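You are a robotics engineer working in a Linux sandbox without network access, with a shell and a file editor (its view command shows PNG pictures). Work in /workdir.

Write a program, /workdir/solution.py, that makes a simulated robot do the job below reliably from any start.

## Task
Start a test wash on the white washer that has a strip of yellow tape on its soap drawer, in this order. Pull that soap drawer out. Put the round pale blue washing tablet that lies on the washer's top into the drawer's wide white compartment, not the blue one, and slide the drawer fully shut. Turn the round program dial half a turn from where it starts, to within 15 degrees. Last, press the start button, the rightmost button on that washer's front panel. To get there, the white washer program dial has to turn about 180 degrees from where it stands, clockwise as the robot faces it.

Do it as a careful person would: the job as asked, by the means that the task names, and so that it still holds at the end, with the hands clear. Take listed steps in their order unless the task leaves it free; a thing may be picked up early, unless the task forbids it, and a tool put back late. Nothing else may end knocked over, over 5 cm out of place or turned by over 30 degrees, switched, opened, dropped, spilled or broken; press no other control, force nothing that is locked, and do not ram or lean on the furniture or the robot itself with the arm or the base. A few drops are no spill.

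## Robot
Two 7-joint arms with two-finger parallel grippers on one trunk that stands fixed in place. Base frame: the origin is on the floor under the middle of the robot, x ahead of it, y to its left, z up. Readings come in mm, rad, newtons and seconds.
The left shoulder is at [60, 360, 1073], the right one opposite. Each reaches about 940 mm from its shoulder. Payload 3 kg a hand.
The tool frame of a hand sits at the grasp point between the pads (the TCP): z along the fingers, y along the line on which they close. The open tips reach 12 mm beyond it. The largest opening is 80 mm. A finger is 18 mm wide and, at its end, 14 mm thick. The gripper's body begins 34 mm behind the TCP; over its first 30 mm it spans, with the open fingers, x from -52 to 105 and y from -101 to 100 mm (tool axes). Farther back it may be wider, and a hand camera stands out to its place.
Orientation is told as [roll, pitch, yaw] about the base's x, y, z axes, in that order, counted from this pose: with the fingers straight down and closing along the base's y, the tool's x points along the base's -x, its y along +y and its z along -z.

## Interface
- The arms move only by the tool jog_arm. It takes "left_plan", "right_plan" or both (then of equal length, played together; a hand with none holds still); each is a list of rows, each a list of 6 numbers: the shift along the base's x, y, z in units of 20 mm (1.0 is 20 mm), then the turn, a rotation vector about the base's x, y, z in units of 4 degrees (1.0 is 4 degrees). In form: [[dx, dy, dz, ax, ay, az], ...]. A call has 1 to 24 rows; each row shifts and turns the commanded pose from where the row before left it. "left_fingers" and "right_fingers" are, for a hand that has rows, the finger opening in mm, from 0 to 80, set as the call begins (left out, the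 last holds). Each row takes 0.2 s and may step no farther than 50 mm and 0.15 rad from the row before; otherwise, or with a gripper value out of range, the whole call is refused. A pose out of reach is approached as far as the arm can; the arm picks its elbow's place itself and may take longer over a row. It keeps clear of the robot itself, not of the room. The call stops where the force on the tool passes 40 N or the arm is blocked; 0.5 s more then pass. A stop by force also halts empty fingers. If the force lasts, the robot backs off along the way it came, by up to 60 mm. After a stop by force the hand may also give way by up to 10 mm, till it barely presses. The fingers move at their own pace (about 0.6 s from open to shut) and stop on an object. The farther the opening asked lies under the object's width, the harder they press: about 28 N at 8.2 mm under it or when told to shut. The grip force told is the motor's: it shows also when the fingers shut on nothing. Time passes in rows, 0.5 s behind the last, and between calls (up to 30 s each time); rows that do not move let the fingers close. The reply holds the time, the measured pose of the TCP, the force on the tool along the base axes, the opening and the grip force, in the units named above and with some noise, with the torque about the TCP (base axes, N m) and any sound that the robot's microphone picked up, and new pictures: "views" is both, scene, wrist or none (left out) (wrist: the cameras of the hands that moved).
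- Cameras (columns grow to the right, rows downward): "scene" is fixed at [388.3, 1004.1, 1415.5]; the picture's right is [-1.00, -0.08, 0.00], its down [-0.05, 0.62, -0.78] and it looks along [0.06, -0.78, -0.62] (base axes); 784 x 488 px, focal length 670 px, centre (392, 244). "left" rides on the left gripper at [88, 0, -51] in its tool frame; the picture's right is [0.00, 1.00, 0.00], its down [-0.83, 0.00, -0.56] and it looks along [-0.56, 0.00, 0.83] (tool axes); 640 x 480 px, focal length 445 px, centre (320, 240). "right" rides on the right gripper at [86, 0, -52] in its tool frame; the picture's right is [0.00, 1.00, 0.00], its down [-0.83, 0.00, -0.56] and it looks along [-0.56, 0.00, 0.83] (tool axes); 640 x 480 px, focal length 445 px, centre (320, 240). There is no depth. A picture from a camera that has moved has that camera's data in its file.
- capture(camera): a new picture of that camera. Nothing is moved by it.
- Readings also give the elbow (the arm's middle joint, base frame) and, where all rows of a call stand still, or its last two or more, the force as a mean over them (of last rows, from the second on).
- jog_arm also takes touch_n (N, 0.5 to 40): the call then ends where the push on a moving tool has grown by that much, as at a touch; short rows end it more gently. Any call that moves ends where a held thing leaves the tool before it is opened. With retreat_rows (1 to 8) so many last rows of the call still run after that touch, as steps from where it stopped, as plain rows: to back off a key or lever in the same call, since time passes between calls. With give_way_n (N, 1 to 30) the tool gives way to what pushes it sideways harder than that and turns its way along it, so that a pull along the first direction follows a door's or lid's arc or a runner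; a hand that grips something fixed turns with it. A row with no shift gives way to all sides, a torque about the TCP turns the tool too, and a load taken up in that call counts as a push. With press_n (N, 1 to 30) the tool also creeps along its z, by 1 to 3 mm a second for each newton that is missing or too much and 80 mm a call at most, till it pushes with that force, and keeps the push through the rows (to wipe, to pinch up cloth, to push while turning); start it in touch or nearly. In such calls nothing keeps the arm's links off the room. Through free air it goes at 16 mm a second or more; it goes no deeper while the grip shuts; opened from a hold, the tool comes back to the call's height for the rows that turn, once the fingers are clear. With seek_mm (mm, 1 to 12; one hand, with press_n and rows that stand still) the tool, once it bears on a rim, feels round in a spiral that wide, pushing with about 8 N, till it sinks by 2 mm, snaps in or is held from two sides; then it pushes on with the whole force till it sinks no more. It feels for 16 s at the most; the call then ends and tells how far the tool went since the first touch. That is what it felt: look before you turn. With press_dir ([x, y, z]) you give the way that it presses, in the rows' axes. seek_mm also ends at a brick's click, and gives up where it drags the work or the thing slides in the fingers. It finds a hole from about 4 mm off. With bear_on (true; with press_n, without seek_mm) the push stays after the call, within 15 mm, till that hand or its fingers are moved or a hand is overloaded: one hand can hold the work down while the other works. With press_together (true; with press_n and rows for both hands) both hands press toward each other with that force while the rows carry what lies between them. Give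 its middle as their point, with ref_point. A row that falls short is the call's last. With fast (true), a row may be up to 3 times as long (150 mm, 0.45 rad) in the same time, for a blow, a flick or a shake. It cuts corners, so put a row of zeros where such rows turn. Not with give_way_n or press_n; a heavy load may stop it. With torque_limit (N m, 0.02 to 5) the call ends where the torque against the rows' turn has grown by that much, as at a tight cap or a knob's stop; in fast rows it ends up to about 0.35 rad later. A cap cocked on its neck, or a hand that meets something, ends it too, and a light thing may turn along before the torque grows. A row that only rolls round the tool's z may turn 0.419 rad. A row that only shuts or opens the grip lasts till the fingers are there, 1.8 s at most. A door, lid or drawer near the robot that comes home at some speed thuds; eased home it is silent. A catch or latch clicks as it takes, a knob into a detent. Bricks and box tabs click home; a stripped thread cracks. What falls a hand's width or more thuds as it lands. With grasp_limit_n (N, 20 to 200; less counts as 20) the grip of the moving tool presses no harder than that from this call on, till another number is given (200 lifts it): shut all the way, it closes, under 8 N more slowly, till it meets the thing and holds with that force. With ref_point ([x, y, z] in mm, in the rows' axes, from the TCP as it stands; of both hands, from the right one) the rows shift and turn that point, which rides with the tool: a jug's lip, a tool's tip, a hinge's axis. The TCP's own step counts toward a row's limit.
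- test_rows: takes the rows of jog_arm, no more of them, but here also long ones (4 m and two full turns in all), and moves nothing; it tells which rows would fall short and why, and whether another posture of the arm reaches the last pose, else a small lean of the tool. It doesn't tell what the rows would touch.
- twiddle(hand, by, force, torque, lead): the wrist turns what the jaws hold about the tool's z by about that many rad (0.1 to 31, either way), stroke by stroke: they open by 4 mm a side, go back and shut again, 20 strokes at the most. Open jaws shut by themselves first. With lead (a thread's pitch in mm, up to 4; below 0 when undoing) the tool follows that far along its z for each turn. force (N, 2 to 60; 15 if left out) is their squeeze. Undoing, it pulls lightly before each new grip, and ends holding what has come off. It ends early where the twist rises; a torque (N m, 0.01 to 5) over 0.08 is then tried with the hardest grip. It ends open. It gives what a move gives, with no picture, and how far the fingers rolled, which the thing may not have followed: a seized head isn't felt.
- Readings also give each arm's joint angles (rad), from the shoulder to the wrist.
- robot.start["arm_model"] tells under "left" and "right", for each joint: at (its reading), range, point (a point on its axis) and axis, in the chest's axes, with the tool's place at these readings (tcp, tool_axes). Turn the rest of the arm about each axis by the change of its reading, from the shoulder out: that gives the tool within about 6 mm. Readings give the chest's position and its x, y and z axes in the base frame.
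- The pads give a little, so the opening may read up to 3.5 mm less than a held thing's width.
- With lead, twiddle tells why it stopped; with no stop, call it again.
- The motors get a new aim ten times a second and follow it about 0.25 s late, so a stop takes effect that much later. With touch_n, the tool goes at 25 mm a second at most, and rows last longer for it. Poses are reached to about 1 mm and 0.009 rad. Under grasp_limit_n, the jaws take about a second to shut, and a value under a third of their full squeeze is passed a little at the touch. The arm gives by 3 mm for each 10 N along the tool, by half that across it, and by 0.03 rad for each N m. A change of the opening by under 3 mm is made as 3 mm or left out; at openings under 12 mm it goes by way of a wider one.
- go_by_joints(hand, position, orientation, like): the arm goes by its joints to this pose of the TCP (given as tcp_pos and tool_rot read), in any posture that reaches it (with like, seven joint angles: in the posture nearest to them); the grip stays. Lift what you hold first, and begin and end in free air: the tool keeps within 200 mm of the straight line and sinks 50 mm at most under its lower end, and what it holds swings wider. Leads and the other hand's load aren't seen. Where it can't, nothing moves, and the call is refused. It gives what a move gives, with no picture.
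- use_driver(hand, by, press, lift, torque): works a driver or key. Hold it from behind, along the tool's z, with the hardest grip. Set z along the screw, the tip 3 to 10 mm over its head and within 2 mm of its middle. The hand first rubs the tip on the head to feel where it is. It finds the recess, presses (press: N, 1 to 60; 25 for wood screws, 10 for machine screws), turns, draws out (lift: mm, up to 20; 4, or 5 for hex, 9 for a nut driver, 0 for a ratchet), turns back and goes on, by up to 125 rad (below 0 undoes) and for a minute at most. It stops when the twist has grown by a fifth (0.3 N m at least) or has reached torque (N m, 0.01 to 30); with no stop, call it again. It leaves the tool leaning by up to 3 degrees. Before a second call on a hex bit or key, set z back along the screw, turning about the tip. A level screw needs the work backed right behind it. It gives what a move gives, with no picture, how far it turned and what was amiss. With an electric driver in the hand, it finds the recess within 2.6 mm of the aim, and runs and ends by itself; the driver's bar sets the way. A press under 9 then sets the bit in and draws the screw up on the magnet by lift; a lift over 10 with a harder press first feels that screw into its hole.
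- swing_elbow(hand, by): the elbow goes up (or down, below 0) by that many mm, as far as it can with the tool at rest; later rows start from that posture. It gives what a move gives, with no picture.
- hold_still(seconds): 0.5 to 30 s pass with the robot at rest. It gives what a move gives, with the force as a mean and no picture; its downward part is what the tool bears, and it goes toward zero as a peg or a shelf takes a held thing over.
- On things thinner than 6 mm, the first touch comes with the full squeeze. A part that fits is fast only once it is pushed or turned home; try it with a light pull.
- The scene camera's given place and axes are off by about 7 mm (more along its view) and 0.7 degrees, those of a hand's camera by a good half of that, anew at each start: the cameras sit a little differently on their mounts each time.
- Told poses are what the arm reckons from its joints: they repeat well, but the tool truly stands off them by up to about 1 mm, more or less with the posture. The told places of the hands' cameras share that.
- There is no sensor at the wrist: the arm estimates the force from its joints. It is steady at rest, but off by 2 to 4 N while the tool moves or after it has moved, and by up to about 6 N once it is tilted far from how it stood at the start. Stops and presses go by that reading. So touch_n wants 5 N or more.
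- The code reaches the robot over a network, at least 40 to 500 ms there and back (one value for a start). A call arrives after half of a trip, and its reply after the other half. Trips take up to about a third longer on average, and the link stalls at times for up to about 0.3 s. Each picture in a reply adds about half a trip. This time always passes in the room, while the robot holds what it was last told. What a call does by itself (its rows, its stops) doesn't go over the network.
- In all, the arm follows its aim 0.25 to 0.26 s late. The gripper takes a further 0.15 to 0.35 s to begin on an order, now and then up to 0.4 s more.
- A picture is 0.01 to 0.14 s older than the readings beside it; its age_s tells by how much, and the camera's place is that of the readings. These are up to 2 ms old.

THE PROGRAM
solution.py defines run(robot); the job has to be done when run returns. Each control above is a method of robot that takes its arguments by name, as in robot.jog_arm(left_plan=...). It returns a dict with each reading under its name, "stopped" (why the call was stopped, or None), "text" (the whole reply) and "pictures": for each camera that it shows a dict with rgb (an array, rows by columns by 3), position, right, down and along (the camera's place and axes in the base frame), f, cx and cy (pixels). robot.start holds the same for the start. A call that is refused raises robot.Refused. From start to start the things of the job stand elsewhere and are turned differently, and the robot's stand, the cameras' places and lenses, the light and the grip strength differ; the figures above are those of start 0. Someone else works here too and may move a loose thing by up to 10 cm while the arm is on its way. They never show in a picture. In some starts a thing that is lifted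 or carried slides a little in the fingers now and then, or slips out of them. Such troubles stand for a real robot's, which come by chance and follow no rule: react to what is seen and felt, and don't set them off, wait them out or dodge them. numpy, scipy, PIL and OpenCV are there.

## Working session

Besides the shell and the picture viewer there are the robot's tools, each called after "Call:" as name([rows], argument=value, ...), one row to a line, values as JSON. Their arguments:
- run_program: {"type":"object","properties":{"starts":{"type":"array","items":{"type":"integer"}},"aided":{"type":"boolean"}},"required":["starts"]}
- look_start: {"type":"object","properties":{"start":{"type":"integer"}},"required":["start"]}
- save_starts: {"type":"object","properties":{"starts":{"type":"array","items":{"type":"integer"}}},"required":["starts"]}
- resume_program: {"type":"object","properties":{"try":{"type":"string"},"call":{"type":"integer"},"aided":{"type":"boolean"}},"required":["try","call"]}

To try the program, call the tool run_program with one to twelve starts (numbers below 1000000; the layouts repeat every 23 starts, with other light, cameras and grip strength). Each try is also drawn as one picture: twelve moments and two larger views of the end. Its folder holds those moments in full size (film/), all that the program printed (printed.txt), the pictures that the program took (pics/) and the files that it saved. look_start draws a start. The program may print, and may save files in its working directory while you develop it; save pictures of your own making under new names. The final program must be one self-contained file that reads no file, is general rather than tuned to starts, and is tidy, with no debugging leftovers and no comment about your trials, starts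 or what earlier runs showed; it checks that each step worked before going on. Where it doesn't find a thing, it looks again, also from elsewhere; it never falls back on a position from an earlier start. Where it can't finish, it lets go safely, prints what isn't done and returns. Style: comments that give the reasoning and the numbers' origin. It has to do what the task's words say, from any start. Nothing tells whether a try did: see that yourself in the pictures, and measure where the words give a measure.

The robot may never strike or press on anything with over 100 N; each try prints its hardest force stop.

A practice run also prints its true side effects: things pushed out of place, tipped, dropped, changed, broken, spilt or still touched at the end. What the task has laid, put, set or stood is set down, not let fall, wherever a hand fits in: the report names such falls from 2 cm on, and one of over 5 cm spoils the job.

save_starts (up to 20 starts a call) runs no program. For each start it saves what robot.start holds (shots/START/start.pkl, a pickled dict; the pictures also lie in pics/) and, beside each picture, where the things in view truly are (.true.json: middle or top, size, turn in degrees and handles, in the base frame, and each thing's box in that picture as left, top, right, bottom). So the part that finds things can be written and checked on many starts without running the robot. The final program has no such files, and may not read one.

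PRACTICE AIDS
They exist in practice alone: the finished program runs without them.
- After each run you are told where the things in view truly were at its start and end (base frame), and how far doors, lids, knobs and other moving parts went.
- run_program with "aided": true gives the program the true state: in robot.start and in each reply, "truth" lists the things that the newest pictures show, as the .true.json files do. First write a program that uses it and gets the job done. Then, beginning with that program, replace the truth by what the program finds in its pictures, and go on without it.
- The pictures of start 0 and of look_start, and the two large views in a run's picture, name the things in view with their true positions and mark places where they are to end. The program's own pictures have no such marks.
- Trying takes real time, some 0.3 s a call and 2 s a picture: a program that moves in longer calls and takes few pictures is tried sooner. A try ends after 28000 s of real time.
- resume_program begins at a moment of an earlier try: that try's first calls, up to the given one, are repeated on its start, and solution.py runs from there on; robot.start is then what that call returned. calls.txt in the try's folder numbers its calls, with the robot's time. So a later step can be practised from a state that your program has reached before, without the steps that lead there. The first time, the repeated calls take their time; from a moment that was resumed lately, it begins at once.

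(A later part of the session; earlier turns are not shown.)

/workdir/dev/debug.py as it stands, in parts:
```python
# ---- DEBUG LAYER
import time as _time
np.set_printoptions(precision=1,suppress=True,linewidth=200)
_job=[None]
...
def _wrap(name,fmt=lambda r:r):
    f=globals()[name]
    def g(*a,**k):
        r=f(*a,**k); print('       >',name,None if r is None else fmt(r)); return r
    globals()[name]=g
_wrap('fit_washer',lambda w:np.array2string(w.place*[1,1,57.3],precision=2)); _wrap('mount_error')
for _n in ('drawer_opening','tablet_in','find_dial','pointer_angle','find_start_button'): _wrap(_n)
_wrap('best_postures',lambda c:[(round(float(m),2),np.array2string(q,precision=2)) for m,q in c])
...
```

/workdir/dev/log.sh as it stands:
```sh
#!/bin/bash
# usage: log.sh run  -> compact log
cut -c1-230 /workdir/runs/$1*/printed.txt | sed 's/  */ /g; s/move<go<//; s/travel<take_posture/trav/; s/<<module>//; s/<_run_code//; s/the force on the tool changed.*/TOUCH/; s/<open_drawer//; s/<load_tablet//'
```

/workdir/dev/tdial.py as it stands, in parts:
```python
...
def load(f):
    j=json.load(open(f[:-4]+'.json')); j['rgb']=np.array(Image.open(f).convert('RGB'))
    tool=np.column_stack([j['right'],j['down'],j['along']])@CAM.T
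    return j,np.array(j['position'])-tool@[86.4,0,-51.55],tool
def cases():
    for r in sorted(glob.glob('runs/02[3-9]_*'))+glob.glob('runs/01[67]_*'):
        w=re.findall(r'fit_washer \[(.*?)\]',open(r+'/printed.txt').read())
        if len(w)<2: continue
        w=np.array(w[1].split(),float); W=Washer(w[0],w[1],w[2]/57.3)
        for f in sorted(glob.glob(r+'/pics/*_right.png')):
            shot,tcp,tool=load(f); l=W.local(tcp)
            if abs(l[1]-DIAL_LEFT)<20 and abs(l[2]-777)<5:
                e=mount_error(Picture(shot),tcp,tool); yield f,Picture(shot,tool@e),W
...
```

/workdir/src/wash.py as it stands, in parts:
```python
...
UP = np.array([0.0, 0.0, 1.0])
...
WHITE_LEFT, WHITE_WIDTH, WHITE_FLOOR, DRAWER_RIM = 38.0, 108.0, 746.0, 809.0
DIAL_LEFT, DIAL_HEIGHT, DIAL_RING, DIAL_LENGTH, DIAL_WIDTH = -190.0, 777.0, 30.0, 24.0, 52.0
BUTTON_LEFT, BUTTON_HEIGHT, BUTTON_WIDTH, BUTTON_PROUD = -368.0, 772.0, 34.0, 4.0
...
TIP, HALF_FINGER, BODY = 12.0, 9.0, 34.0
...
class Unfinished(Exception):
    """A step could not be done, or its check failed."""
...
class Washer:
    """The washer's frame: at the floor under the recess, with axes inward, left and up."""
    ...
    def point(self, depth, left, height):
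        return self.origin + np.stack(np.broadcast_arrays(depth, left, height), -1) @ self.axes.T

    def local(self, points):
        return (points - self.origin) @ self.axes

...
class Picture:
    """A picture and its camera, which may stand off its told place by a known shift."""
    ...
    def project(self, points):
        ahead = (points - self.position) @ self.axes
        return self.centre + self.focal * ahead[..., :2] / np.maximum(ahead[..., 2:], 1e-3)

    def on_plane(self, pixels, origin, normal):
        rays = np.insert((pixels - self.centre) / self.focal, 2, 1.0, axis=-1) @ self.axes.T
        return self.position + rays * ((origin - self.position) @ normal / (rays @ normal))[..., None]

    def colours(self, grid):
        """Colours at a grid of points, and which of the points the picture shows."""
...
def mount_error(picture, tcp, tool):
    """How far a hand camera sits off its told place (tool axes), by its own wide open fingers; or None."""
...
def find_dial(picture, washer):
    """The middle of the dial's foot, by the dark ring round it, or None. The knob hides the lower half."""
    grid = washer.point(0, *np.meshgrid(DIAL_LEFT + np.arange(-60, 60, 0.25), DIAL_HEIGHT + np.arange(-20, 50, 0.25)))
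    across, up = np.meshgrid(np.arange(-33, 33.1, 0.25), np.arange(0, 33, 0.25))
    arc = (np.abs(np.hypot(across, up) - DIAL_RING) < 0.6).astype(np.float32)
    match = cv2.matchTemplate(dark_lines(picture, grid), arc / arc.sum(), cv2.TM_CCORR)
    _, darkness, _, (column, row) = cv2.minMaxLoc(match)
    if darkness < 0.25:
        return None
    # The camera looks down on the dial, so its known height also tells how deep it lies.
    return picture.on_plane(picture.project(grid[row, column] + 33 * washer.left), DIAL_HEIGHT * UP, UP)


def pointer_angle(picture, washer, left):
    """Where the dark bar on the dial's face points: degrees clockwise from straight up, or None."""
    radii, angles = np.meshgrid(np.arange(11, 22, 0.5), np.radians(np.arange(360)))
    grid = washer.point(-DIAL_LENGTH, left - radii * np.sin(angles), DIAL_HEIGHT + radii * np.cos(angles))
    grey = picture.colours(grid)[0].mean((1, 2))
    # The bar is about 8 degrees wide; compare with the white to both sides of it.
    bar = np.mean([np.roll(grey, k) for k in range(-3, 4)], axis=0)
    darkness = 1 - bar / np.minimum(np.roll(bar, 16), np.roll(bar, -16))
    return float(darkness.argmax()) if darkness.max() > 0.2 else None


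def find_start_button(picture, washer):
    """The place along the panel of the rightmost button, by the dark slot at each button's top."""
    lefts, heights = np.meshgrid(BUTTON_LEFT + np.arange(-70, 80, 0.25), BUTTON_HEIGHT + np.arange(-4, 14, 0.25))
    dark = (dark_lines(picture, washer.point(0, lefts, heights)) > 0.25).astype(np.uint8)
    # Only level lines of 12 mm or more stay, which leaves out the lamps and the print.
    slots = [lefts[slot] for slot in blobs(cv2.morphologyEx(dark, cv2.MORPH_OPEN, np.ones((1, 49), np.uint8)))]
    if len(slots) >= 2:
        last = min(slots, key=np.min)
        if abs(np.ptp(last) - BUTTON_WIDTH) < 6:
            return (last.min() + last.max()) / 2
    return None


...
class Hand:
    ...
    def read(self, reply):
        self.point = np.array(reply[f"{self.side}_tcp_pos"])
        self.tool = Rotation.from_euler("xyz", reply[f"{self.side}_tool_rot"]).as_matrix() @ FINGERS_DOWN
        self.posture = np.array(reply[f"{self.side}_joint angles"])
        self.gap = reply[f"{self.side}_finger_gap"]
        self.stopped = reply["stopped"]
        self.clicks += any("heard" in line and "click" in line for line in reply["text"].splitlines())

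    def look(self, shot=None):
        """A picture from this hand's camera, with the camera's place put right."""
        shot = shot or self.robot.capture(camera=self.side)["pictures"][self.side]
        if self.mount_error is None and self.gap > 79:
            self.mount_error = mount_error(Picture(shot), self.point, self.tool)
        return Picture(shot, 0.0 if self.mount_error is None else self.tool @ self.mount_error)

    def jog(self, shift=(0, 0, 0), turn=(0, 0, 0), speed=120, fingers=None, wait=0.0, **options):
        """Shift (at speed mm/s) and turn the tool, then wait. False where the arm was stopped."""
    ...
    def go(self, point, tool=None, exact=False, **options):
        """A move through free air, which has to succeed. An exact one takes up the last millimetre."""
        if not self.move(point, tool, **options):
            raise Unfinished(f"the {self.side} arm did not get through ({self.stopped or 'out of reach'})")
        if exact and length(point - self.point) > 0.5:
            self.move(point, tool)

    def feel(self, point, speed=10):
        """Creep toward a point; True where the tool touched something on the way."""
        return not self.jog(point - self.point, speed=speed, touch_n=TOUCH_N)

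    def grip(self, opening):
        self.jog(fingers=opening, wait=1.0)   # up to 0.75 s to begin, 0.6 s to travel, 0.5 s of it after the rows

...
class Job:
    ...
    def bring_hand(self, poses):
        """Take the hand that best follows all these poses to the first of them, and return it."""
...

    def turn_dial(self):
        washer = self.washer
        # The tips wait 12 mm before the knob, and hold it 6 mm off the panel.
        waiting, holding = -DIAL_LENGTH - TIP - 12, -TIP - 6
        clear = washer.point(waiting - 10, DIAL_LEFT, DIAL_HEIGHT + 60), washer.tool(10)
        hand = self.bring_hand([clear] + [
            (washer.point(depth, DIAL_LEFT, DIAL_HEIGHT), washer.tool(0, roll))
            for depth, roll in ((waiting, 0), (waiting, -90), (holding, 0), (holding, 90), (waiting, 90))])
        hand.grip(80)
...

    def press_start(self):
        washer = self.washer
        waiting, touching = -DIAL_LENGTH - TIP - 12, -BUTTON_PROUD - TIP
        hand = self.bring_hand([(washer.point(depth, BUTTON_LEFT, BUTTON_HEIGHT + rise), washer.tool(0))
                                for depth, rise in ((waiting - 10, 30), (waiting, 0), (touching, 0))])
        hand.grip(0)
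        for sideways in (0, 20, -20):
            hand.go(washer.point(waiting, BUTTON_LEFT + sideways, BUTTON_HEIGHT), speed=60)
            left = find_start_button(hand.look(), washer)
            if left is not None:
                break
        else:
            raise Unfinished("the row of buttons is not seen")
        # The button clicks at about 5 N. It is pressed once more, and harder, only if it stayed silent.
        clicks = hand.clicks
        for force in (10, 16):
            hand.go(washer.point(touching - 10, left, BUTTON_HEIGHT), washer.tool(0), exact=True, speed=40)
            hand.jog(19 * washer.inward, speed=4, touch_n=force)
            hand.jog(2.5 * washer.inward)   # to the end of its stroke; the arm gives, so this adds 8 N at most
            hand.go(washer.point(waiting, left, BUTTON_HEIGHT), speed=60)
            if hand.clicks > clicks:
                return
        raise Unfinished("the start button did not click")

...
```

View /workdir/pics/m.png

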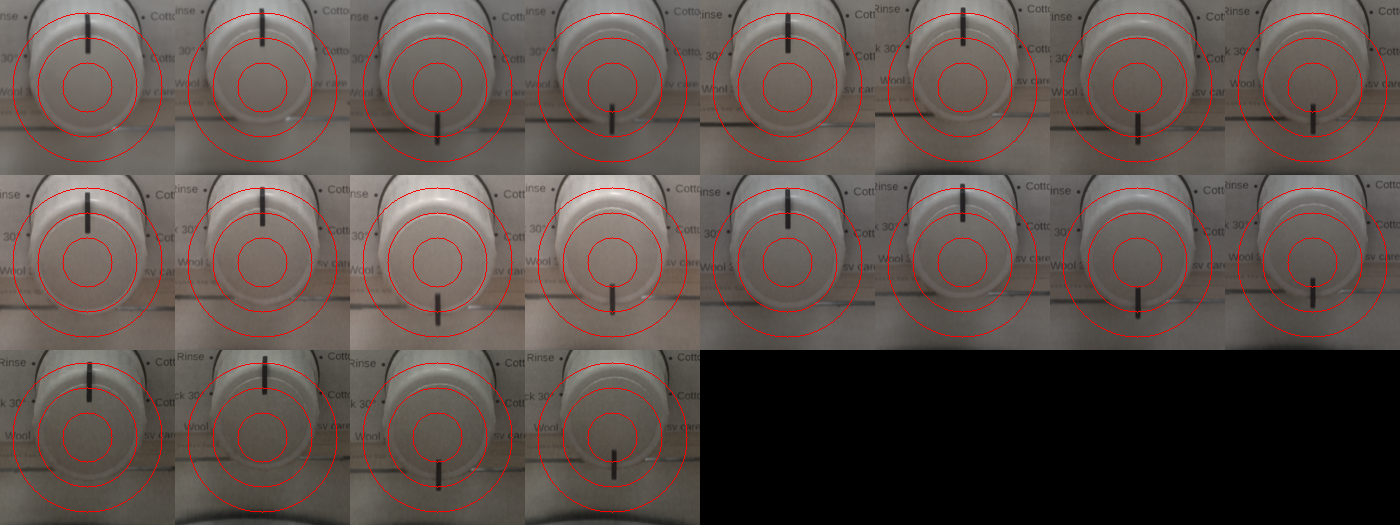

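```bash
cd /workdir; python3 - <<'EOF'
p='src/wash.py'; s=open(p).read()
def rep(a,b):
    global s
    assert s.count(a)==1,(s.count(a),a)
    s=s.replace(a,b)
def between(a,b,new):
    global s
    i=s.index(a); j=s.index(b,i); s=s[:i]+new+s[j:]
rep("-190.0, 777.0, 30.0, 24.0, 52.0","-190.0, 777.0, 30.0, 23.0, 52.0")
between('def pointer_angle(','def find_start_button(','''def pointer_angle(picture, washer, foot):
    """Where the dark bar on the dial's face points: degrees clockwise from straight up, or None."""
    radii, angles = np.meshgrid(np.arange(14, 22, 0.5), np.radians(np.arange(360)))   # the bar spans 12 to 24
    grid = foot + washer.point(-DIAL_LENGTH, -radii * np.sin(angles), radii * np.cos(angles)) - washer.origin
    grey = picture.colours(grid)[0].mean((1, 2))
    # The bar is about 7 degrees wide; compare with the white to both sides of it.
    bar = np.mean([np.roll(grey, k) for k in range(-2, 3)], axis=0)
    darkness = 1 - bar / np.minimum(np.roll(bar, 16), np.roll(bar, -16))
    return float(darkness.argmax()) if darkness.max() > 0.2 else None


''')
open(p,'w').write(s)
EOF
cat > dev/tdial2.py <<'EOF'
import sys; sys.path.insert(0,'/workdir/dev')
from tdial import *
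def dk(picture,washer,foot):
    radii, angles = np.meshgrid(np.arange(14, 22, 0.5), np.radians(np.arange(360)))
    grid = foot + washer.point(-DIAL_LENGTH, -radii * np.sin(angles), radii * np.cos(angles)) - washer.origin
    grey = picture.colours(grid)[0].mean((1, 2))
    bar = np.mean([np.roll(grey, k) for k in range(-2, 3)], axis=0)
    d = 1 - bar / np.minimum(np.roll(bar, 16), np.roll(bar, -16))
    k=d.argmax(); far=np.abs((np.arange(360)-k+180)%360-180)>20
    return k,round(d.max(),2),round(d[far].max(),2)
for f,p,W in cases():
    print(f,dk(p,W,find_dial(p,W)))
# pictures at other dial settings
for r,W in (('runs/019_start3',Washer(518.5,521,0)),('runs/020_start3',Washer(518.5,521,0)),('runs/021_start5',Washer(665,2,-np.pi/4)),('runs/022_start5',Washer(665,2,-np.pi/4))):
    for f in sorted(glob.glob(r+'/pics/*_right.png')):
        shot,tcp,tool=load(f); l=W.local(tcp)
        if abs(l[1]-DIAL_LEFT)<20 and abs(l[2]-777)<5:
            e=mount_error(Picture(shot),tcp,tool)
            if e is None: continue
            p=Picture(shot,tool@e); c=find_dial(p,W)
            print(f,None if c is None else dk(p,W,c))
EOF
python3 dev/tdial2.py; cat dev/e13.py | tail -40
```

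```text
runs/023_start1/pics/103_right.png (np.int64(0), np.float32(0.63), np.float32(0.04))
runs/023_start1/pics/116_right.png (np.int64(180), np.float32(0.54), np.float32(0.05))
runs/023_start2/pics/106_right.png (np.int64(0), np.float32(0.67), np.float32(0.07))
runs/023_start2/pics/118_right.png (np.int64(180), np.float32(0.57), np.float32(0.05))
runs/023_start28/pics/101_right.png (np.int64(0), np.float32(0.65), np.float32(0.01))
runs/023_start28/pics/113_right.png (np.int64(180), np.float32(0.56), np.float32(0.01))
runs/023_start4/pics/102_right.png (np.int64(0), np.float32(0.67), np.float32(0.05))
runs/023_start4/pics/115_right.png (np.int64(180), np.float32(0.58), np.float32(0.05))
runs/017_start5/pics/094_right.png (np.int64(1), np.float32(0.65), np.float32(0.07))
runs/017_start5/pics/107_right.png (np.int64(179), np.float32(0.57), np.float32(0.07))
runs/020_start3/pics/027_right.png (np.int64(0), np.float32(0.65), np.float32(0.08))
runs/020_start3/pics/038_right.png (np.int64(33), np.float32(0.61), np.float32(0.08))
runs/020_start3/pics/065_right.png (np.int64(33), np.float32(0.61), np.float32(0.05))
runs/020_start3/pics/077_right.png (np.int64(103), np.float32(0.55), np.float32(0.09))
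runs/020_start3/pics/102_right.png (np.int64(103), np.float32(0.55), np.float32(0.08))
runs/020_start3/pics/113_right.png (np.int64(141), np.float32(0.57), np.float32(0.06))
runs/020_start3/pics/138_right.png (np.int64(140), np.float32(0.57), np.float32(0.07))
runs/020_start3/pics/148_right.png (np.int64(220), np.float32(0.56), np.float32(0.02))
runs/020_start3/pics/159_right.png (np.int64(203), np.float32(0.53), np.float32(0.01))
runs/021_start5/pics/109_right.png (np.int64(180), np.float32(0.58), np.float32(0.03))
runs/021_start5/pics/116_right.png (np.int64(177), np.float32(0.58), np.float32(0.04))
runs/021_start5/pics/129_right.png (np.int64(174), np.float32(0.58), np.float32(0.04))
runs/021_start5/pics/143_right.png (np.int64(171), np.float32(0.58), np.float32(0.04))
runs/021_start5/pics/156_right.png (np.int64(167), np.float32(0.58), np.float32(0.05))
runs/021_start5/pics/169_right.png (np.int64(164), np.float32(0.58), np.float32(0.05))
runs/022_start5/pics/110_right.png (np.int64(180), np.float32(0.59), np.float32(0.03))
runs/022_start5/pics/117_right.png (np.int64(184), np.float32(0.57), np.float32(0.06))
runs/022_start5/pics/131_right.png (np.int64(189), np.float32(0.57), np.float32(0.04))
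runs/022_start5/pics/145_right.png (np.int64(195), np.float32(0.57), np.float32(0.05))
runs/022_start5/pics/158_right.png (np.int64(202), np.float32(0.58), np.float32(0.02))
runs/022_start5/pics/170_right.png (np.int64(218), np.float32(0.59), np.float32(0.02))
runs/022_start5/pics/184_right.png (np.int64(180), np.float32(0.57), np.float32(0.04))
runs/022_start5/pics/196_right.png (np.int64(142), np.float32(0.59), np.float32(0.04))
runs/022_start5/pics/210_right.png (np.int64(106), np.float32(0.56), np.float32(0.05))
runs/022_start5/pics/223_right.png (np.int64(68), np.float32(0.57), np.float32(0.05))
runs/022_start5/pics/237_right.png (np.int64(35), np.float32(0.62), np.float32(0.03))

import pickle
ANGLES=__ANGLES__
def run(robot):
    st=pickle.load(open('/workdir/shots/5/start.pkl','rb')) if False else None
    class H(Hand):
        def __init__(s,robot,side): s.robot,s.side,s.fixes=robot,side,[]; s.read(robot.start)
        def read(s,reply):
            Hand.read(s,reply); t=reply.get('truth'); t=t.get('things',[]) if isinstance(t,dict) else t or []
            s.dial=[x.get('now') for x in t if 'dial' in x['name']]; s.heard=[l for l in reply['text'].split('\n') if 'heard' in l]
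    h=H(robot,'right'); w=Washer(664.82,1.19,np.radians(-45.64)); at=180.1
    for a in ANGLES:
        h.go(w.point(-48,-190.2,777),w.tool(0),fingers=80,wait=0.6); h.go(w.point(-18,-190.2,777),exact=True,speed=30); h.grip(0)
        h.jog(turn=np.radians(a-at)*w.inward,wait=0.4); hd=h.heard; h.grip(80); h.go(w.point(-48,-190.2,777),w.tool(0),views='wrist'); at=h.dial[0]
        h.go(w.point(-48,-368,772),fingers=0,views='wrist'); h.go(w.point(-22,-368,772),speed=40)
        h.jog(15*w.inward,speed=5,touch_n=10); c=h.heard; h.jog(2*w.inward); h.move(w.point(-46,-355,772),views='wrist')
        print('asked',a,'dial',at,hd,'press',c)
```

```bash
cd /workdir; python3 - <<'EOF'
p='src/wash.py'; s=open(p).read()
def rep(a,b):
    global s
    assert s.count(a)==1,(s.count(a),a)
    s=s.replace(a,b)
def between(a,b,new):
    global s
    i=s.index(a); j=s.index(b,i); s=s[:i]+new+s[j:]
between('def pointer_angle(','def find_start_button(','''def pointer_angle(picture, washer):
    """Where the dark bar on the dial's face points: degrees clockwise from straight up, or None."""
    radii, angles = np.meshgrid(np.arange(14, 22, 0.5), np.radians(np.arange(360)))   # the bar spans 12 to 24
    grid = washer.point(-DIAL_LENGTH, DIAL_LEFT - radii * np.sin(angles), DIAL_HEIGHT + radii * np.cos(angles))
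    grey = picture.colours(grid)[0].mean((1, 2))
    # The bar is about 7 degrees wide and 0.55 darker than the white to both sides of it.
    bar = np.mean([np.roll(grey, k) for k in range(-2, 3)], axis=0)
    darkness = 1 - bar / np.minimum(np.roll(bar, 16), np.roll(bar, -16))
    return float(darkness.argmax()) if darkness.max() > 0.25 else None


''')
rep('''    """The middle of the dial's foot, by the dark ring round it, or None. The knob hides the lower half."""''',
'''    """The frame shifted to fit the dark ring at the dial's foot, or None. The knob hides its lower half."""''')
rep('''    return picture.on_plane(picture.project(grid[row, column] + 33 * washer.left), DIAL_HEIGHT * UP, UP)
''','''    foot = picture.on_plane(picture.project(grid[row, column] + 33 * washer.left), DIAL_HEIGHT * UP, UP)
    return Washer(*(foot - DIAL_LEFT * washer.left)[:2], washer.place[2])
''')
between('    def turn_dial(self):','    def press_start(self):','''    WAITING = -DIAL_LENGTH - TIP - 13   # depth of a level hand whose tips clear everything on the panel

    def read_dial(self):
        """Look at the dial from in front, fit the washer's frame to it and return its pointer's angle."""
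        for sideways in (0, 15, -15):
            self.hand.go(self.washer.point(self.WAITING, DIAL_LEFT + sideways, DIAL_HEIGHT), self.washer.tool(0))
            picture = self.hand.look()
            washer = find_dial(picture, self.washer)
            angle = washer and pointer_angle(picture, washer)
            if angle is not None:
                self.washer = washer
                return angle
        raise Unfinished("the dial and its pointer are not seen")

    def turn_dial(self):
        washer, holding = self.washer, -TIP - 7   # the pads take the knob's outer 16 mm
        clear = washer.point(self.WAITING - 10, DIAL_LEFT, DIAL_HEIGHT + 60), washer.tool(10)
        hand = self.bring_hand([clear] + [
            (washer.point(depth, DIAL_LEFT, DIAL_HEIGHT), washer.tool(0, roll)) for depth, roll in
            ((self.WAITING, 0), (self.WAITING, -90), (holding, 0), (holding, 90), (self.WAITING, 90))])
        hand.grip(80)
        first, missing = self.read_dial(), 180.0
        for _ in range(4):
            washer = self.washer
            before = washer.point(self.WAITING, DIAL_LEFT, DIAL_HEIGHT)
            # A roll about the inward axis is clockwise to the robot. The wrist starts half of it back.
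            hand.go(before, washer.tool(0, -missing / 2), exact=True)
            if hand.feel(washer.point(holding, DIAL_LEFT, DIAL_HEIGHT), speed=20):
                hand.jog(-3 * washer.inward)
            hand.grip(0)
            if abs(hand.gap - DIAL_WIDTH) < 8:
                hand.jog(turn=np.radians(missing) * washer.inward, wait=0.2)
            hand.grip(80)
            hand.go(before, speed=60)
            missing = 180 - ((self.read_dial() - first + 60) % 360 - 60)
            if abs(missing) < 10:   # 15 degrees are allowed; the picture is good to about 4
                hand.go(*clear)
                return
        raise Unfinished(f"the dial stands {abs(missing):.0f} degrees off half a turn")

''')
rep('''        waiting, touching = -DIAL_LENGTH - TIP - 12, -BUTTON_PROUD - TIP
''','''        waiting, touching = self.WAITING, -BUTTON_PROUD - TIP
''')
rep("hand.jog(19 * washer.inward, speed=4, touch_n=force)","hand.jog(23 * washer.inward, speed=5, touch_n=force)")
open(p,'w').write(s)
d=open('dev/debug.py').read()
if 'debug.txt' not in d:
    d=d.replace("import time as _time\n","""import time as _time, builtins as _b
_f=open('debug.txt','w')
def print(*a):
    _b.print(*a,file=_f,flush=True)
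    if a and str(a[0]).startswith(('Stopped','The ')): _b.print(*a)
""")
    d=d.replace("'find_dial',","").replace("_wrap('mount_error')","_wrap('mount_error'); _wrap('find_dial',lambda w:np.array2string(w.place*[1,1,57.3],precision=2))")
    open('dev/debug.py','w').write(d)
EOF
sed -i 's#/printed.txt#/debug.txt#' dev/log.sh
cat src/wash.py dev/debug.py > solution.py; python3 -c "import ast;ast.parse(open('solution.py').read())"
cat > dev/tbtn.py <<'EOF'
import sys; sys.path.insert(0,'/workdir/dev')
from tdial import *
tiles=[]
for r,W in (('runs/023_start1',Washer(518.5,521,0)),('runs/023_start2',Washer(518.5,521,0)),('runs/023_start4',Washer(518.5,521,0)),('runs/017_start5',Washer(665,2,-np.pi/4))):
    shot,tcp,tool=load(r+'/pics/000_right.png'); e=mount_error(Picture(shot),tcp,tool)
    for f in sorted(glob.glob(r+'/pics/*_right.png')):
        shot,tcp,tool=load(f); l=W.local(tcp)
        if abs(l[1]-BUTTON_LEFT)<20 and abs(l[2]-772)<5 and l[0]<-40:
            p=Picture(shot,tool@e)
            print(f,[find_start_button(p,Washer(*W.point(d,0,0)[:2],W.place[2])) for d in (-9,-6,-3,0,3,6,9)])
            a,b=np.meshgrid(BUTTON_LEFT+np.arange(80,-70,-.25),BUTTON_HEIGHT+np.arange(30,-20,-.25))
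            v=(p.colours(W.point(0,a,b))[0]-5).astype(np.uint8).copy(); v[[64,136],::4]=(255,0,0); tiles.append(v); break
Image.fromarray(np.vstack([np.hstack(tiles[:2]),np.hstack(tiles[2:4])])).save('pics/m.png')
EOF
python3 dev/tbtn.py
```

```text
runs/023_start1/pics/125_right.png [np.float64(-367.625), np.float64(-367.875), np.float64(-368.0), np.float64(-368.125), np.float64(-368.375), np.float64(-368.5), np.float64(-368.625)]
runs/023_start2/pics/127_right.png [np.float64(-368.125), np.float64(-368.125), np.float64(-368.0), np.float64(-367.875), np.float64(-367.875), np.float64(-367.875), np.float64(-367.75)]
runs/023_start4/pics/124_right.png [np.float64(-367.375), np.float64(-367.5), np.float64(-367.5), np.float64(-367.625), np.float64(-367.625), np.float64(-367.875), np.float64(-367.875)]
runs/017_start5/pics/115_right.png [np.float64(-369.25), np.float64(-369.125), np.float64(-369.125), np.float64(-369.0), np.float64(-369.0), np.float64(-368.875), np.float64(-368.75)]
```

View /workdir/pics/m.png

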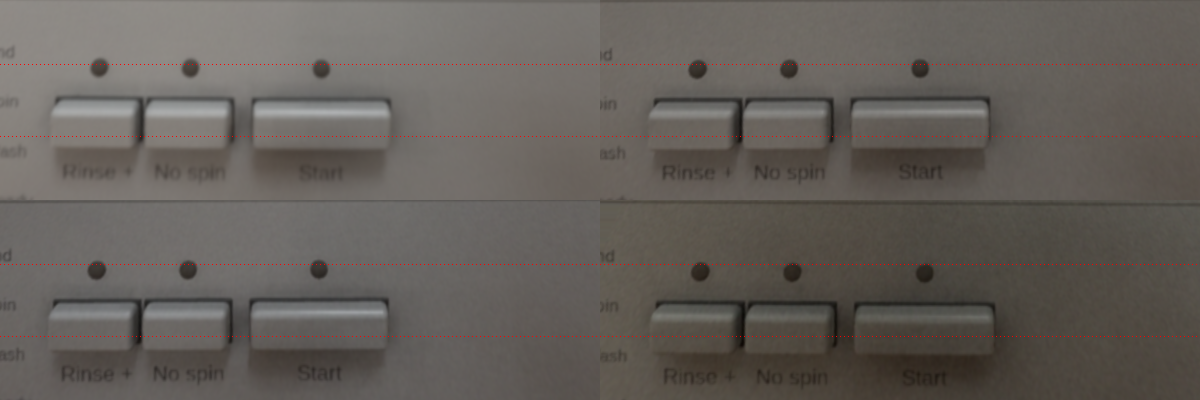

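Call:
run_program(starts=[28,6,7,8,9,10,14,19], aided=true)

```text
start 28: the program ran to its end; ended at 201 s after 101 calls; force stops 0; side effects: none; picture: runs/024_start28/film.png
truly, at the start (base frame, mm): white washer soap drawer middle [711.0, -29.0, 770.0], slid to 0.0 (shut 0.0, open 170.0); washing tablet middle [694.0, -206.0, 857.0], turned -135.0 degrees; white washer program dial middle [522.0, -125.0, 777.0], turned to 0.0 degrees (shut 0.0, open 324.0); white washer start button middle [403.0, -257.0, 772.0], slid to -0.0 (shut 0.0, open 2.0); masking tape strip middle [665.0, 3.0, 792.0], turned -135.0 degrees; white washer no spin button middle [426.0, -234.0, 772.0], slid to -0.0 (shut 0.0, open 2.0); white washer rinse plus button middle [442.0, -217.0, 772.0], slid to -0.0 (shut 0.0, open 2.0)
truly, at the end (base frame, mm): white washer soap drawer middle [711.0, -29.0, 770.0], slid to -0.0 (shut 0.0, open 170.0); white washer program dial middle [522.0, -125.0, 777.0], turned to 180.2 degrees (shut 0.0, open 324.0); white washer start button middle [403.0, -257.0, 772.0], slid to -0.0 (shut 0.0, open 2.0); white washer no spin button middle [426.0, -234.0, 772.0], slid to -0.0 (shut 0.0, open 2.0); white washer rinse plus button middle [442.0, -217.0, 772.0], slid to -0.0 (shut 0.0, open 2.0); masking tape strip middle [665.0, 3.0, 792.0], turned -135.0 degrees; white washer door middle [540.0, -133.0, 468.0], turned to 0.0 degrees (shut 0.0, open 135.0)
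truly, parts that move: white washer soap drawer slides from 0 (shut) to 170 (open) mm: 0 at the start, 0 to 170 on the way, -0 at the end; white washer program dial turns from 0 (shut) to 324 (open) degrees: 0 at the start, 0 to 180.2 on the way, 180.2 at the end; white washer start button slides from 0 (shut) to 2 (open) mm: -0 at the start, -0 to 2 on the way, -0 at the end; white washer no spin button slides from 0 (shut) to 2 (open) mm: -0 at the start, -0 to -0 on the way, -0 at the end; white washer rinse plus button slides from 0 (shut) to 2 (open) mm: -0 at the start, -0 to -0 on the way, -0 at the end; white washer door turns from 0 (shut) to 135 (open) degrees: 0 at the start, 0 to 0 on the way, 0 at the end; white washer softener bay slides from 0 (shut) to 12 (open) mm: -0 at the start, -0 to -0 on the way, -0 at the end; white washer drum turns from 0 (shut) to 360 (open) degrees: -0 at the start, -0 to -0 on the way, -0 at the end

start 6: the program ran to its end; ended at 169 s after 106 calls; force stops 0; side effects: none; picture: runs/024_start6/film.png
truly, at the start (base frame, mm): white washer soap drawer middle [574.0, 531.0, 770.0], slid to 0.0 (shut 0.0, open 170.0); washing tablet middle [687.0, 395.0, 857.0], turned -90.0 degrees; white washer program dial middle [508.0, 331.0, 777.0], turned to 0.0 degrees (shut 0.0, open 324.0); white washer start button middle [517.0, 153.0, 772.0], slid to -0.0 (shut 0.0, open 2.0); white washer no spin button middle [517.0, 186.0, 772.0], slid to -0.0 (shut 0.0, open 2.0); masking tape strip middle [518.0, 522.0, 792.0], turned -90.0 degrees; white washer rinse plus button middle [517.0, 209.0, 772.0], slid to -0.0 (shut 0.0, open 2.0)
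truly, at the end (base frame, mm): white washer soap drawer middle [574.0, 531.0, 770.0], slid to -0.0 (shut 0.0, open 170.0); washing tablet middle [618.0, 558.0, 755.0], turned -96.0 degrees; white washer program dial middle [508.0, 331.0, 777.0], turned to 180.5 degrees (shut 0.0, open 324.0); white washer start button middle [517.0, 153.0, 772.0], slid to -0.0 (shut 0.0, open 2.0); white washer no spin button middle [517.0, 186.0, 772.0], slid to -0.0 (shut 0.0, open 2.0); white washer rinse plus button middle [517.0, 209.0, 772.0], slid to -0.0 (shut 0.0, open 2.0); masking tape strip middle [518.0, 522.0, 792.0], turned -90.0 degrees; white washer softener bay middle [658.0, 466.0, 771.0], slid to -0.0 (shut 0.0, open 12.0); white washer door middle [526.0, 337.0, 468.0], turned to 0.0 degrees (shut 0.0, open 135.0)
truly, parts that move: white washer soap drawer slides from 0 (shut) to 170 (open) mm: 0 at the start, 0 to 170 on the way, -0 at the end; white washer program dial turns from 0 (shut) to 324 (open) degrees: 0 at the start, 0 to 180.5 on the way, 180.5 at the end; white washer start button slides from 0 (shut) to 2 (open) mm: -0 at the start, -0 to 2 on the way, -0 at the end; white washer no spin button slides from 0 (shut) to 2 (open) mm: -0 at the start, -0 to -0 on the way, -0 at the end; white washer rinse plus button slides from 0 (shut) to 2 (open) mm: -0 at the start, -0 to -0 on the way, -0 at the end; white washer door turns from 0 (shut) to 135 (open) degrees: 0 at the start, 0 to 0 on the way, 0 at the end; white washer softener bay slides from 0 (shut) to 12 (open) mm: -0 at the start, -0 to -0 on the way, -0 at the end; white washer drum turns from 0 (shut) to 360 (open) degrees: -0 at the start, -0 to -0 on the way, -0 at the end

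start 7: the program ran to its end; ended at 210 s after 119 calls; force stops 0; side effects: none; picture: runs/024_start7/film.png
truly, at the start (base frame, mm): white washer soap drawer middle [573.0, 532.0, 770.0], slid to 0.0 (shut 0.0, open 170.0); washing tablet middle [687.0, 395.0, 857.0], turned -90.0 degrees; white washer program dial middle [508.0, 331.0, 777.0], turned to 0.0 degrees (shut 0.0, open 324.0); white washer start button middle [517.0, 153.0, 772.0], slid to -0.0 (shut 0.0, open 2.0); white washer no spin button middle [517.0, 186.0, 772.0], slid to -0.0 (shut 0.0, open 2.0); white washer rinse plus button middle [517.0, 209.0, 772.0], slid to -0.0 (shut 0.0, open 2.0); masking tape strip middle [518.0, 522.0, 792.0], turned -90.0 degrees
truly, at the end (base frame, mm): white washer soap drawer middle [573.0, 532.0, 770.0], slid to -0.0 (shut 0.0, open 170.0); washing tablet middle [618.0, 557.0, 755.0], turned -90.0 degrees; white washer program dial middle [508.0, 331.0, 777.0], turned to 180.3 degrees (shut 0.0, open 324.0); white washer no spin button middle [517.0, 186.0, 772.0], slid to -0.0 (shut 0.0, open 2.0); white washer rinse plus button middle [517.0, 209.0, 772.0], slid to -0.0 (shut 0.0, open 2.0); white washer softener bay middle [658.0, 466.0, 771.0], slid to -0.0 (shut 0.0, open 12.0); white washer door middle [526.0, 337.0, 468.0], turned to 0.0 degrees (shut 0.0, open 135.0)
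truly, parts that move: white washer soap drawer slides from 0 (shut) to 170 (open) mm: 0 at the start, 0 to 170 on the way, -0 at the end; white washer program dial turns from 0 (shut) to 324 (open) degrees: 0 at the start, 0 to 180.3 on the way, 180.3 at the end; white washer start button slides from 0 (shut) to 2 (open) mm: -0 at the start, -0 to 2 on the way, -0 at the end; white washer no spin button slides from 0 (shut) to 2 (open) mm: -0 at the start, -0 to -0 on the way, -0 at the end; white washer rinse plus button slides from 0 (shut) to 2 (open) mm: -0 at the start, -0 to -0 on the way, -0 at the end; white washer door turns from 0 (shut) to 135 (open) degrees: 0 at the start, 0 to 0 on the way, 0 at the end; white washer softener bay slides from 0 (shut) to 12 (open) mm: -0 at the start, -0 to -0 on the way, -0 at the end
The tablet slipped out of the fingers.

start 8: the program ran to its end; ended at 186 s after 107 calls; force stops 0; side effects: none; picture: runs/024_start8/film.png
truly, at the start (base frame, mm): white washer soap drawer middle [573.0, 532.0, 770.0], slid to 0.0 (shut 0.0, open 170.0); washing tablet middle [687.0, 395.0, 857.0], turned -90.0 degrees; white washer program dial middle [508.0, 331.0, 777.0], turned to 0.0 degrees (shut 0.0, open 324.0); white washer start button middle [517.0, 153.0, 772.0], slid to -0.0 (shut 0.0, open 2.0); white washer no spin button middle [517.0, 186.0, 772.0], slid to -0.0 (shut 0.0, open 2.0); white washer rinse plus button middle [517.0, 209.0, 772.0], slid to -0.0 (shut 0.0, open 2.0); masking tape strip middle [518.0, 522.0, 792.0], turned -90.0 degrees
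truly, at the end (base frame, mm): white washer soap drawer middle [573.0, 532.0, 770.0], slid to -0.0 (shut 0.0, open 170.0); washing tablet middle [620.0, 558.0, 755.0], turned -90.0 degrees; white washer program dial middle [508.0, 331.0, 777.0], turned to 180.0 degrees (shut 0.0, open 324.0); white washer no spin button middle [517.0, 186.0, 772.0], slid to -0.0 (shut 0.0, open 2.0); white washer rinse plus button middle [517.0, 209.0, 772.0], slid to -0.0 (shut 0.0, open 2.0); masking tape strip middle [518.0, 522.0, 792.0], turned -90.0 degrees; white washer softener bay middle [658.0, 466.0, 771.0], slid to -0.0 (shut 0.0, open 12.0); white washer door middle [526.0, 337.0, 468.0], turned to 0.0 degrees (shut 0.0, open 135.0)
truly, parts that move: white washer soap drawer slides from 0 (shut) to 170 (open) mm: 0 at the start, 0 to 170 on the way, -0 at the end; white washer program dial turns from 0 (shut) to 324 (open) degrees: 0 at the start, 0 to 180 on the way, 180 at the end; white washer start button slides from 0 (shut) to 2 (open) mm: -0 at the start, -0 to 2 on the way, -0 at the end; white washer no spin button slides from 0 (shut) to 2 (open) mm: -0 at the start, -0 to -0 on the way, -0 at the end; white washer rinse plus button slides from 0 (shut) to 2 (open) mm: -0 at the start, -0 to -0 on the way, -0 at the end; white washer door turns from 0 (shut) to 135 (open) degrees: 0 at the start, 0 to 0 on the way, 0 at the end; white washer softener bay slides from 0 (shut) to 12 (open) mm: -0 at the start, -0 to -0 on the way, -0 at the end

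start 9: the program ran to its end; ended at 177 s after 101 calls; force stops 0; side effects: none; picture: runs/024_start9/film.png
truly, at the start (base frame, mm): white washer soap drawer middle [574.0, 531.0, 770.0], slid to 0.0 (shut 0.0, open 170.0); washing tablet middle [687.0, 395.0, 857.0], turned -90.0 degrees; white washer program dial middle [508.0, 331.0, 777.0], turned to 0.0 degrees (shut 0.0, open 324.0); white washer start button middle [517.0, 153.0, 772.0], slid to -0.0 (shut 0.0, open 2.0); masking tape strip middle [518.0, 522.0, 792.0], turned -90.0 degrees; white washer no spin button middle [517.0, 186.0, 772.0], slid to -0.0 (shut 0.0, open 2.0); white washer rinse plus button middle [517.0, 209.0, 772.0], slid to -0.0 (shut 0.0, open 2.0)
truly, at the end (base frame, mm): white washer soap drawer middle [574.0, 531.0, 770.0], slid to -0.0 (shut 0.0, open 170.0); washing tablet middle [621.0, 558.0, 755.0], turned -90.0 degrees; white washer program dial middle [508.0, 331.0, 777.0], turned to 180.4 degrees (shut 0.0, open 324.0); white washer no spin button middle [517.0, 186.0, 772.0], slid to -0.0 (shut 0.0, open 2.0); white washer rinse plus button middle [517.0, 209.0, 772.0], slid to -0.0 (shut 0.0, open 2.0); masking tape strip middle [518.0, 522.0, 792.0], turned -90.0 degrees; white washer softener bay middle [658.0, 466.0, 771.0], slid to -0.0 (shut 0.0, open 12.0); white washer door middle [526.0, 337.0, 468.0], turned to 0.0 degrees (shut 0.0, open 135.0)
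truly, parts that move: white washer soap drawer slides from 0 (shut) to 170 (open) mm: 0 at the start, 0 to 170 on the way, -0 at the end; white washer program dial turns from 0 (shut) to 324 (open) degrees: 0 at the start, 0 to 180.4 on the way, 180.4 at the end; white washer start button slides from 0 (shut) to 2 (open) mm: -0 at the start, -0 to 2 on the way, -0 at the end; white washer no spin button slides from 0 (shut) to 2 (open) mm: -0 at the start, -0 to -0 on the way, -0 at the end; white washer rinse plus button slides from 0 (shut) to 2 (open) mm: -0 at the start, -0 to -0 on the way, -0 at the end; white washer door turns from 0 (shut) to 135 (open) degrees: 0 at the start, 0 to 0 on the way, 0 at the end; white washer softener bay slides from 0 (shut) to 12 (open) mm: -0 at the start, -0 to -0 on the way, -0 at the end

start 10: the program ran to its end; ended at 165 s after 102 calls; force stops 0; side effects: none; picture: runs/024_start10/film.png
truly, at the start (base frame, mm): white washer soap drawer middle [574.0, 531.0, 770.0], slid to 0.0 (shut 0.0, open 170.0); washing tablet middle [687.0, 395.0, 857.0], turned -90.0 degrees; white washer program dial middle [508.0, 331.0, 777.0], turned to 0.0 degrees (shut 0.0, open 324.0); white washer start button middle [517.0, 153.0, 772.0], slid to -0.0 (shut 0.0, open 2.0); masking tape strip middle [518.0, 522.0, 792.0], turned -90.0 degrees; white washer no spin button middle [517.0, 186.0, 772.0], slid to -0.0 (shut 0.0, open 2.0); white washer rinse plus button middle [517.0, 209.0, 772.0], slid to -0.0 (shut 0.0, open 2.0)
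truly, at the end (base frame, mm): white washer soap drawer middle [574.0, 531.0, 770.0], slid to -0.0 (shut 0.0, open 170.0); white washer program dial middle [508.0, 331.0, 777.0], turned to 180.6 degrees (shut 0.0, open 324.0); white washer start button middle [517.0, 153.0, 772.0], slid to -0.0 (shut 0.0, open 2.0); white washer no spin button middle [517.0, 186.0, 772.0], slid to -0.0 (shut 0.0, open 2.0); white washer rinse plus button middle [517.0, 209.0, 772.0], slid to -0.0 (shut 0.0, open 2.0); white washer door middle [526.0, 337.0, 468.0], turned to 0.0 degrees (shut 0.0, open 135.0)
truly, parts that move: white washer soap drawer slides from 0 (shut) to 170 (open) mm: 0 at the start, 0 to 170 on the way, -0 at the end; white washer program dial turns from 0 (shut) to 324 (open) degrees: 0 at the start, 0 to 180.6 on the way, 180.6 at the end; white washer start button slides from 0 (shut) to 2 (open) mm: -0 at the start, -0 to 2 on the way, -0 at the end; white washer no spin button slides from 0 (shut) to 2 (open) mm: -0 at the start, -0 to -0 on the way, -0 at the end; white washer rinse plus button slides from 0 (shut) to 2 (open) mm: -0 at the start, -0 to -0 on the way, -0 at the end; white washer door turns from 0 (shut) to 135 (open) degrees: 0 at the start, 0 to 0 on the way, 0 at the end; white washer softener bay slides from 0 (shut) to 12 (open) mm: -0 at the start, -0 to -0 on the way, -0 at the end

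start 14: the program ran to its end; ended at 168 s after 103 calls; force stops 0; side effects: none; picture: runs/024_start14/film.png
truly, at the start (base frame, mm): white washer soap drawer middle [574.0, 531.0, 770.0], slid to 0.0 (shut 0.0, open 170.0); washing tablet middle [687.0, 395.0, 857.0], turned -90.0 degrees; white washer program dial middle [508.0, 331.0, 777.0], turned to 0.0 degrees (shut 0.0, open 324.0); white washer start button middle [517.0, 153.0, 772.0], slid to -0.0 (shut 0.0, open 2.0); masking tape strip middle [518.0, 522.0, 792.0], turned -90.0 degrees; white washer no spin button middle [517.0, 186.0, 772.0], slid to -0.0 (shut 0.0, open 2.0); white washer rinse plus button middle [517.0, 209.0, 772.0], slid to -0.0 (shut 0.0, open 2.0)
truly, at the end (base frame, mm): white washer soap drawer middle [574.0, 531.0, 770.0], slid to -0.0 (shut 0.0, open 170.0); washing tablet middle [617.0, 559.0, 755.0], turned -90.0 degrees; white washer program dial middle [508.0, 331.0, 777.0], turned to 180.6 degrees (shut 0.0, open 324.0); white washer no spin button middle [517.0, 186.0, 772.0], slid to -0.0 (shut 0.0, open 2.0); white washer rinse plus button middle [517.0, 209.0, 772.0], slid to -0.0 (shut 0.0, open 2.0); white washer softener bay middle [658.0, 466.0, 771.0], slid to -0.0 (shut 0.0, open 12.0); white washer door middle [526.0, 337.0, 468.0], turned to 0.0 degrees (shut 0.0, open 135.0)
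truly, parts that move: white washer soap drawer slides from 0 (shut) to 170 (open) mm: 0 at the start, 0 to 170 on the way, -0 at the end; white washer program dial turns from 0 (shut) to 324 (open) degrees: 0 at the start, 0 to 180.6 on the way, 180.6 at the end; white washer start button slides from 0 (shut) to 2 (open) mm: -0 at the start, -0 to 2 on the way, -0 at the end; white washer no spin button slides from 0 (shut) to 2 (open) mm: -0 at the start, -0 to -0 on the way, -0 at the end; white washer rinse plus button slides from 0 (shut) to 2 (open) mm: -0 at the start, -0 to -0 on the way, -0 at the end; white washer door turns from 0 (shut) to 135 (open) degrees: 0 at the start, 0 to 0 on the way, 0 at the end; white washer softener bay slides from 0 (shut) to 12 (open) mm: -0 at the start, -0 to -0 on the way, -0 at the end

start 19: the program ran to its end; ended at 190 s after 106 calls; force stops 0; side effects: none; picture: runs/024_start19/film.png
truly, at the start (base frame, mm): white washer soap drawer middle [573.0, 532.0, 770.0], slid to 0.0 (shut 0.0, open 170.0); washing tablet middle [687.0, 395.0, 857.0], turned -90.0 degrees; white washer program dial middle [508.0, 331.0, 777.0], turned to 0.0 degrees (shut 0.0, open 324.0); white washer start button middle [517.0, 153.0, 772.0], slid to -0.0 (shut 0.0, open 2.0); masking tape strip middle [518.0, 522.0, 792.0], turned -90.0 degrees; white washer no spin button middle [517.0, 186.0, 772.0], slid to -0.0 (shut 0.0, open 2.0); white washer rinse plus button middle [517.0, 209.0, 772.0], slid to -0.0 (shut 0.0, open 2.0)
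truly, at the end (base frame, mm): white washer soap drawer middle [573.0, 532.0, 770.0], slid to -0.0 (shut 0.0, open 170.0); washing tablet middle [617.0, 562.0, 755.0], turned -90.0 degrees; white washer program dial middle [508.0, 331.0, 777.0], turned to 180.6 degrees (shut 0.0, open 324.0); white washer start button middle [517.0, 153.0, 772.0], slid to -0.0 (shut 0.0, open 2.0); white washer no spin button middle [517.0, 186.0, 772.0], slid to -0.0 (shut 0.0, open 2.0); white washer rinse plus button middle [517.0, 209.0, 772.0], slid to -0.0 (shut 0.0, open 2.0); masking tape strip middle [518.0, 522.0, 792.0], turned -90.0 degrees; white washer softener bay middle [658.0, 466.0, 771.0], slid to -0.0 (shut 0.0, open 12.0); white washer door middle [526.0, 337.0, 468.0], turned to 0.0 degrees (shut 0.0, open 135.0)
truly, parts that move: white washer soap drawer slides from 0 (shut) to 170 (open) mm: 0 at the start, 0 to 170 on the way, -0 at the end; white washer program dial turns from 0 (shut) to 324 (open) degrees: 0 at the start, 0 to 180.6 on the way, 180.6 at the end; white washer start button slides from 0 (shut) to 2 (open) mm: -0 at the start, -0 to 2 on the way, -0 at the end; white washer no spin button slides from 0 (shut) to 2 (open) mm: -0 at the start, -0 to -0 on the way, -0 at the end; white washer rinse plus button slides from 0 (shut) to 2 (open) mm: -0 at the start, -0 to -0 on the way, -0 at the end; white washer door turns from 0 (shut) to 135 (open) degrees: 0 at the start, 0 to 0 on the way, 0 at the end; white washer softener bay slides from 0 (shut) to 12 (open) mm: -0 at the start, -0 to -0 on the way, -0 at the end; white washer drum turns from 0 (shut) to 360 (open) degrees: -0 at the start, -0 to -0 on the way, -0 at the end
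```

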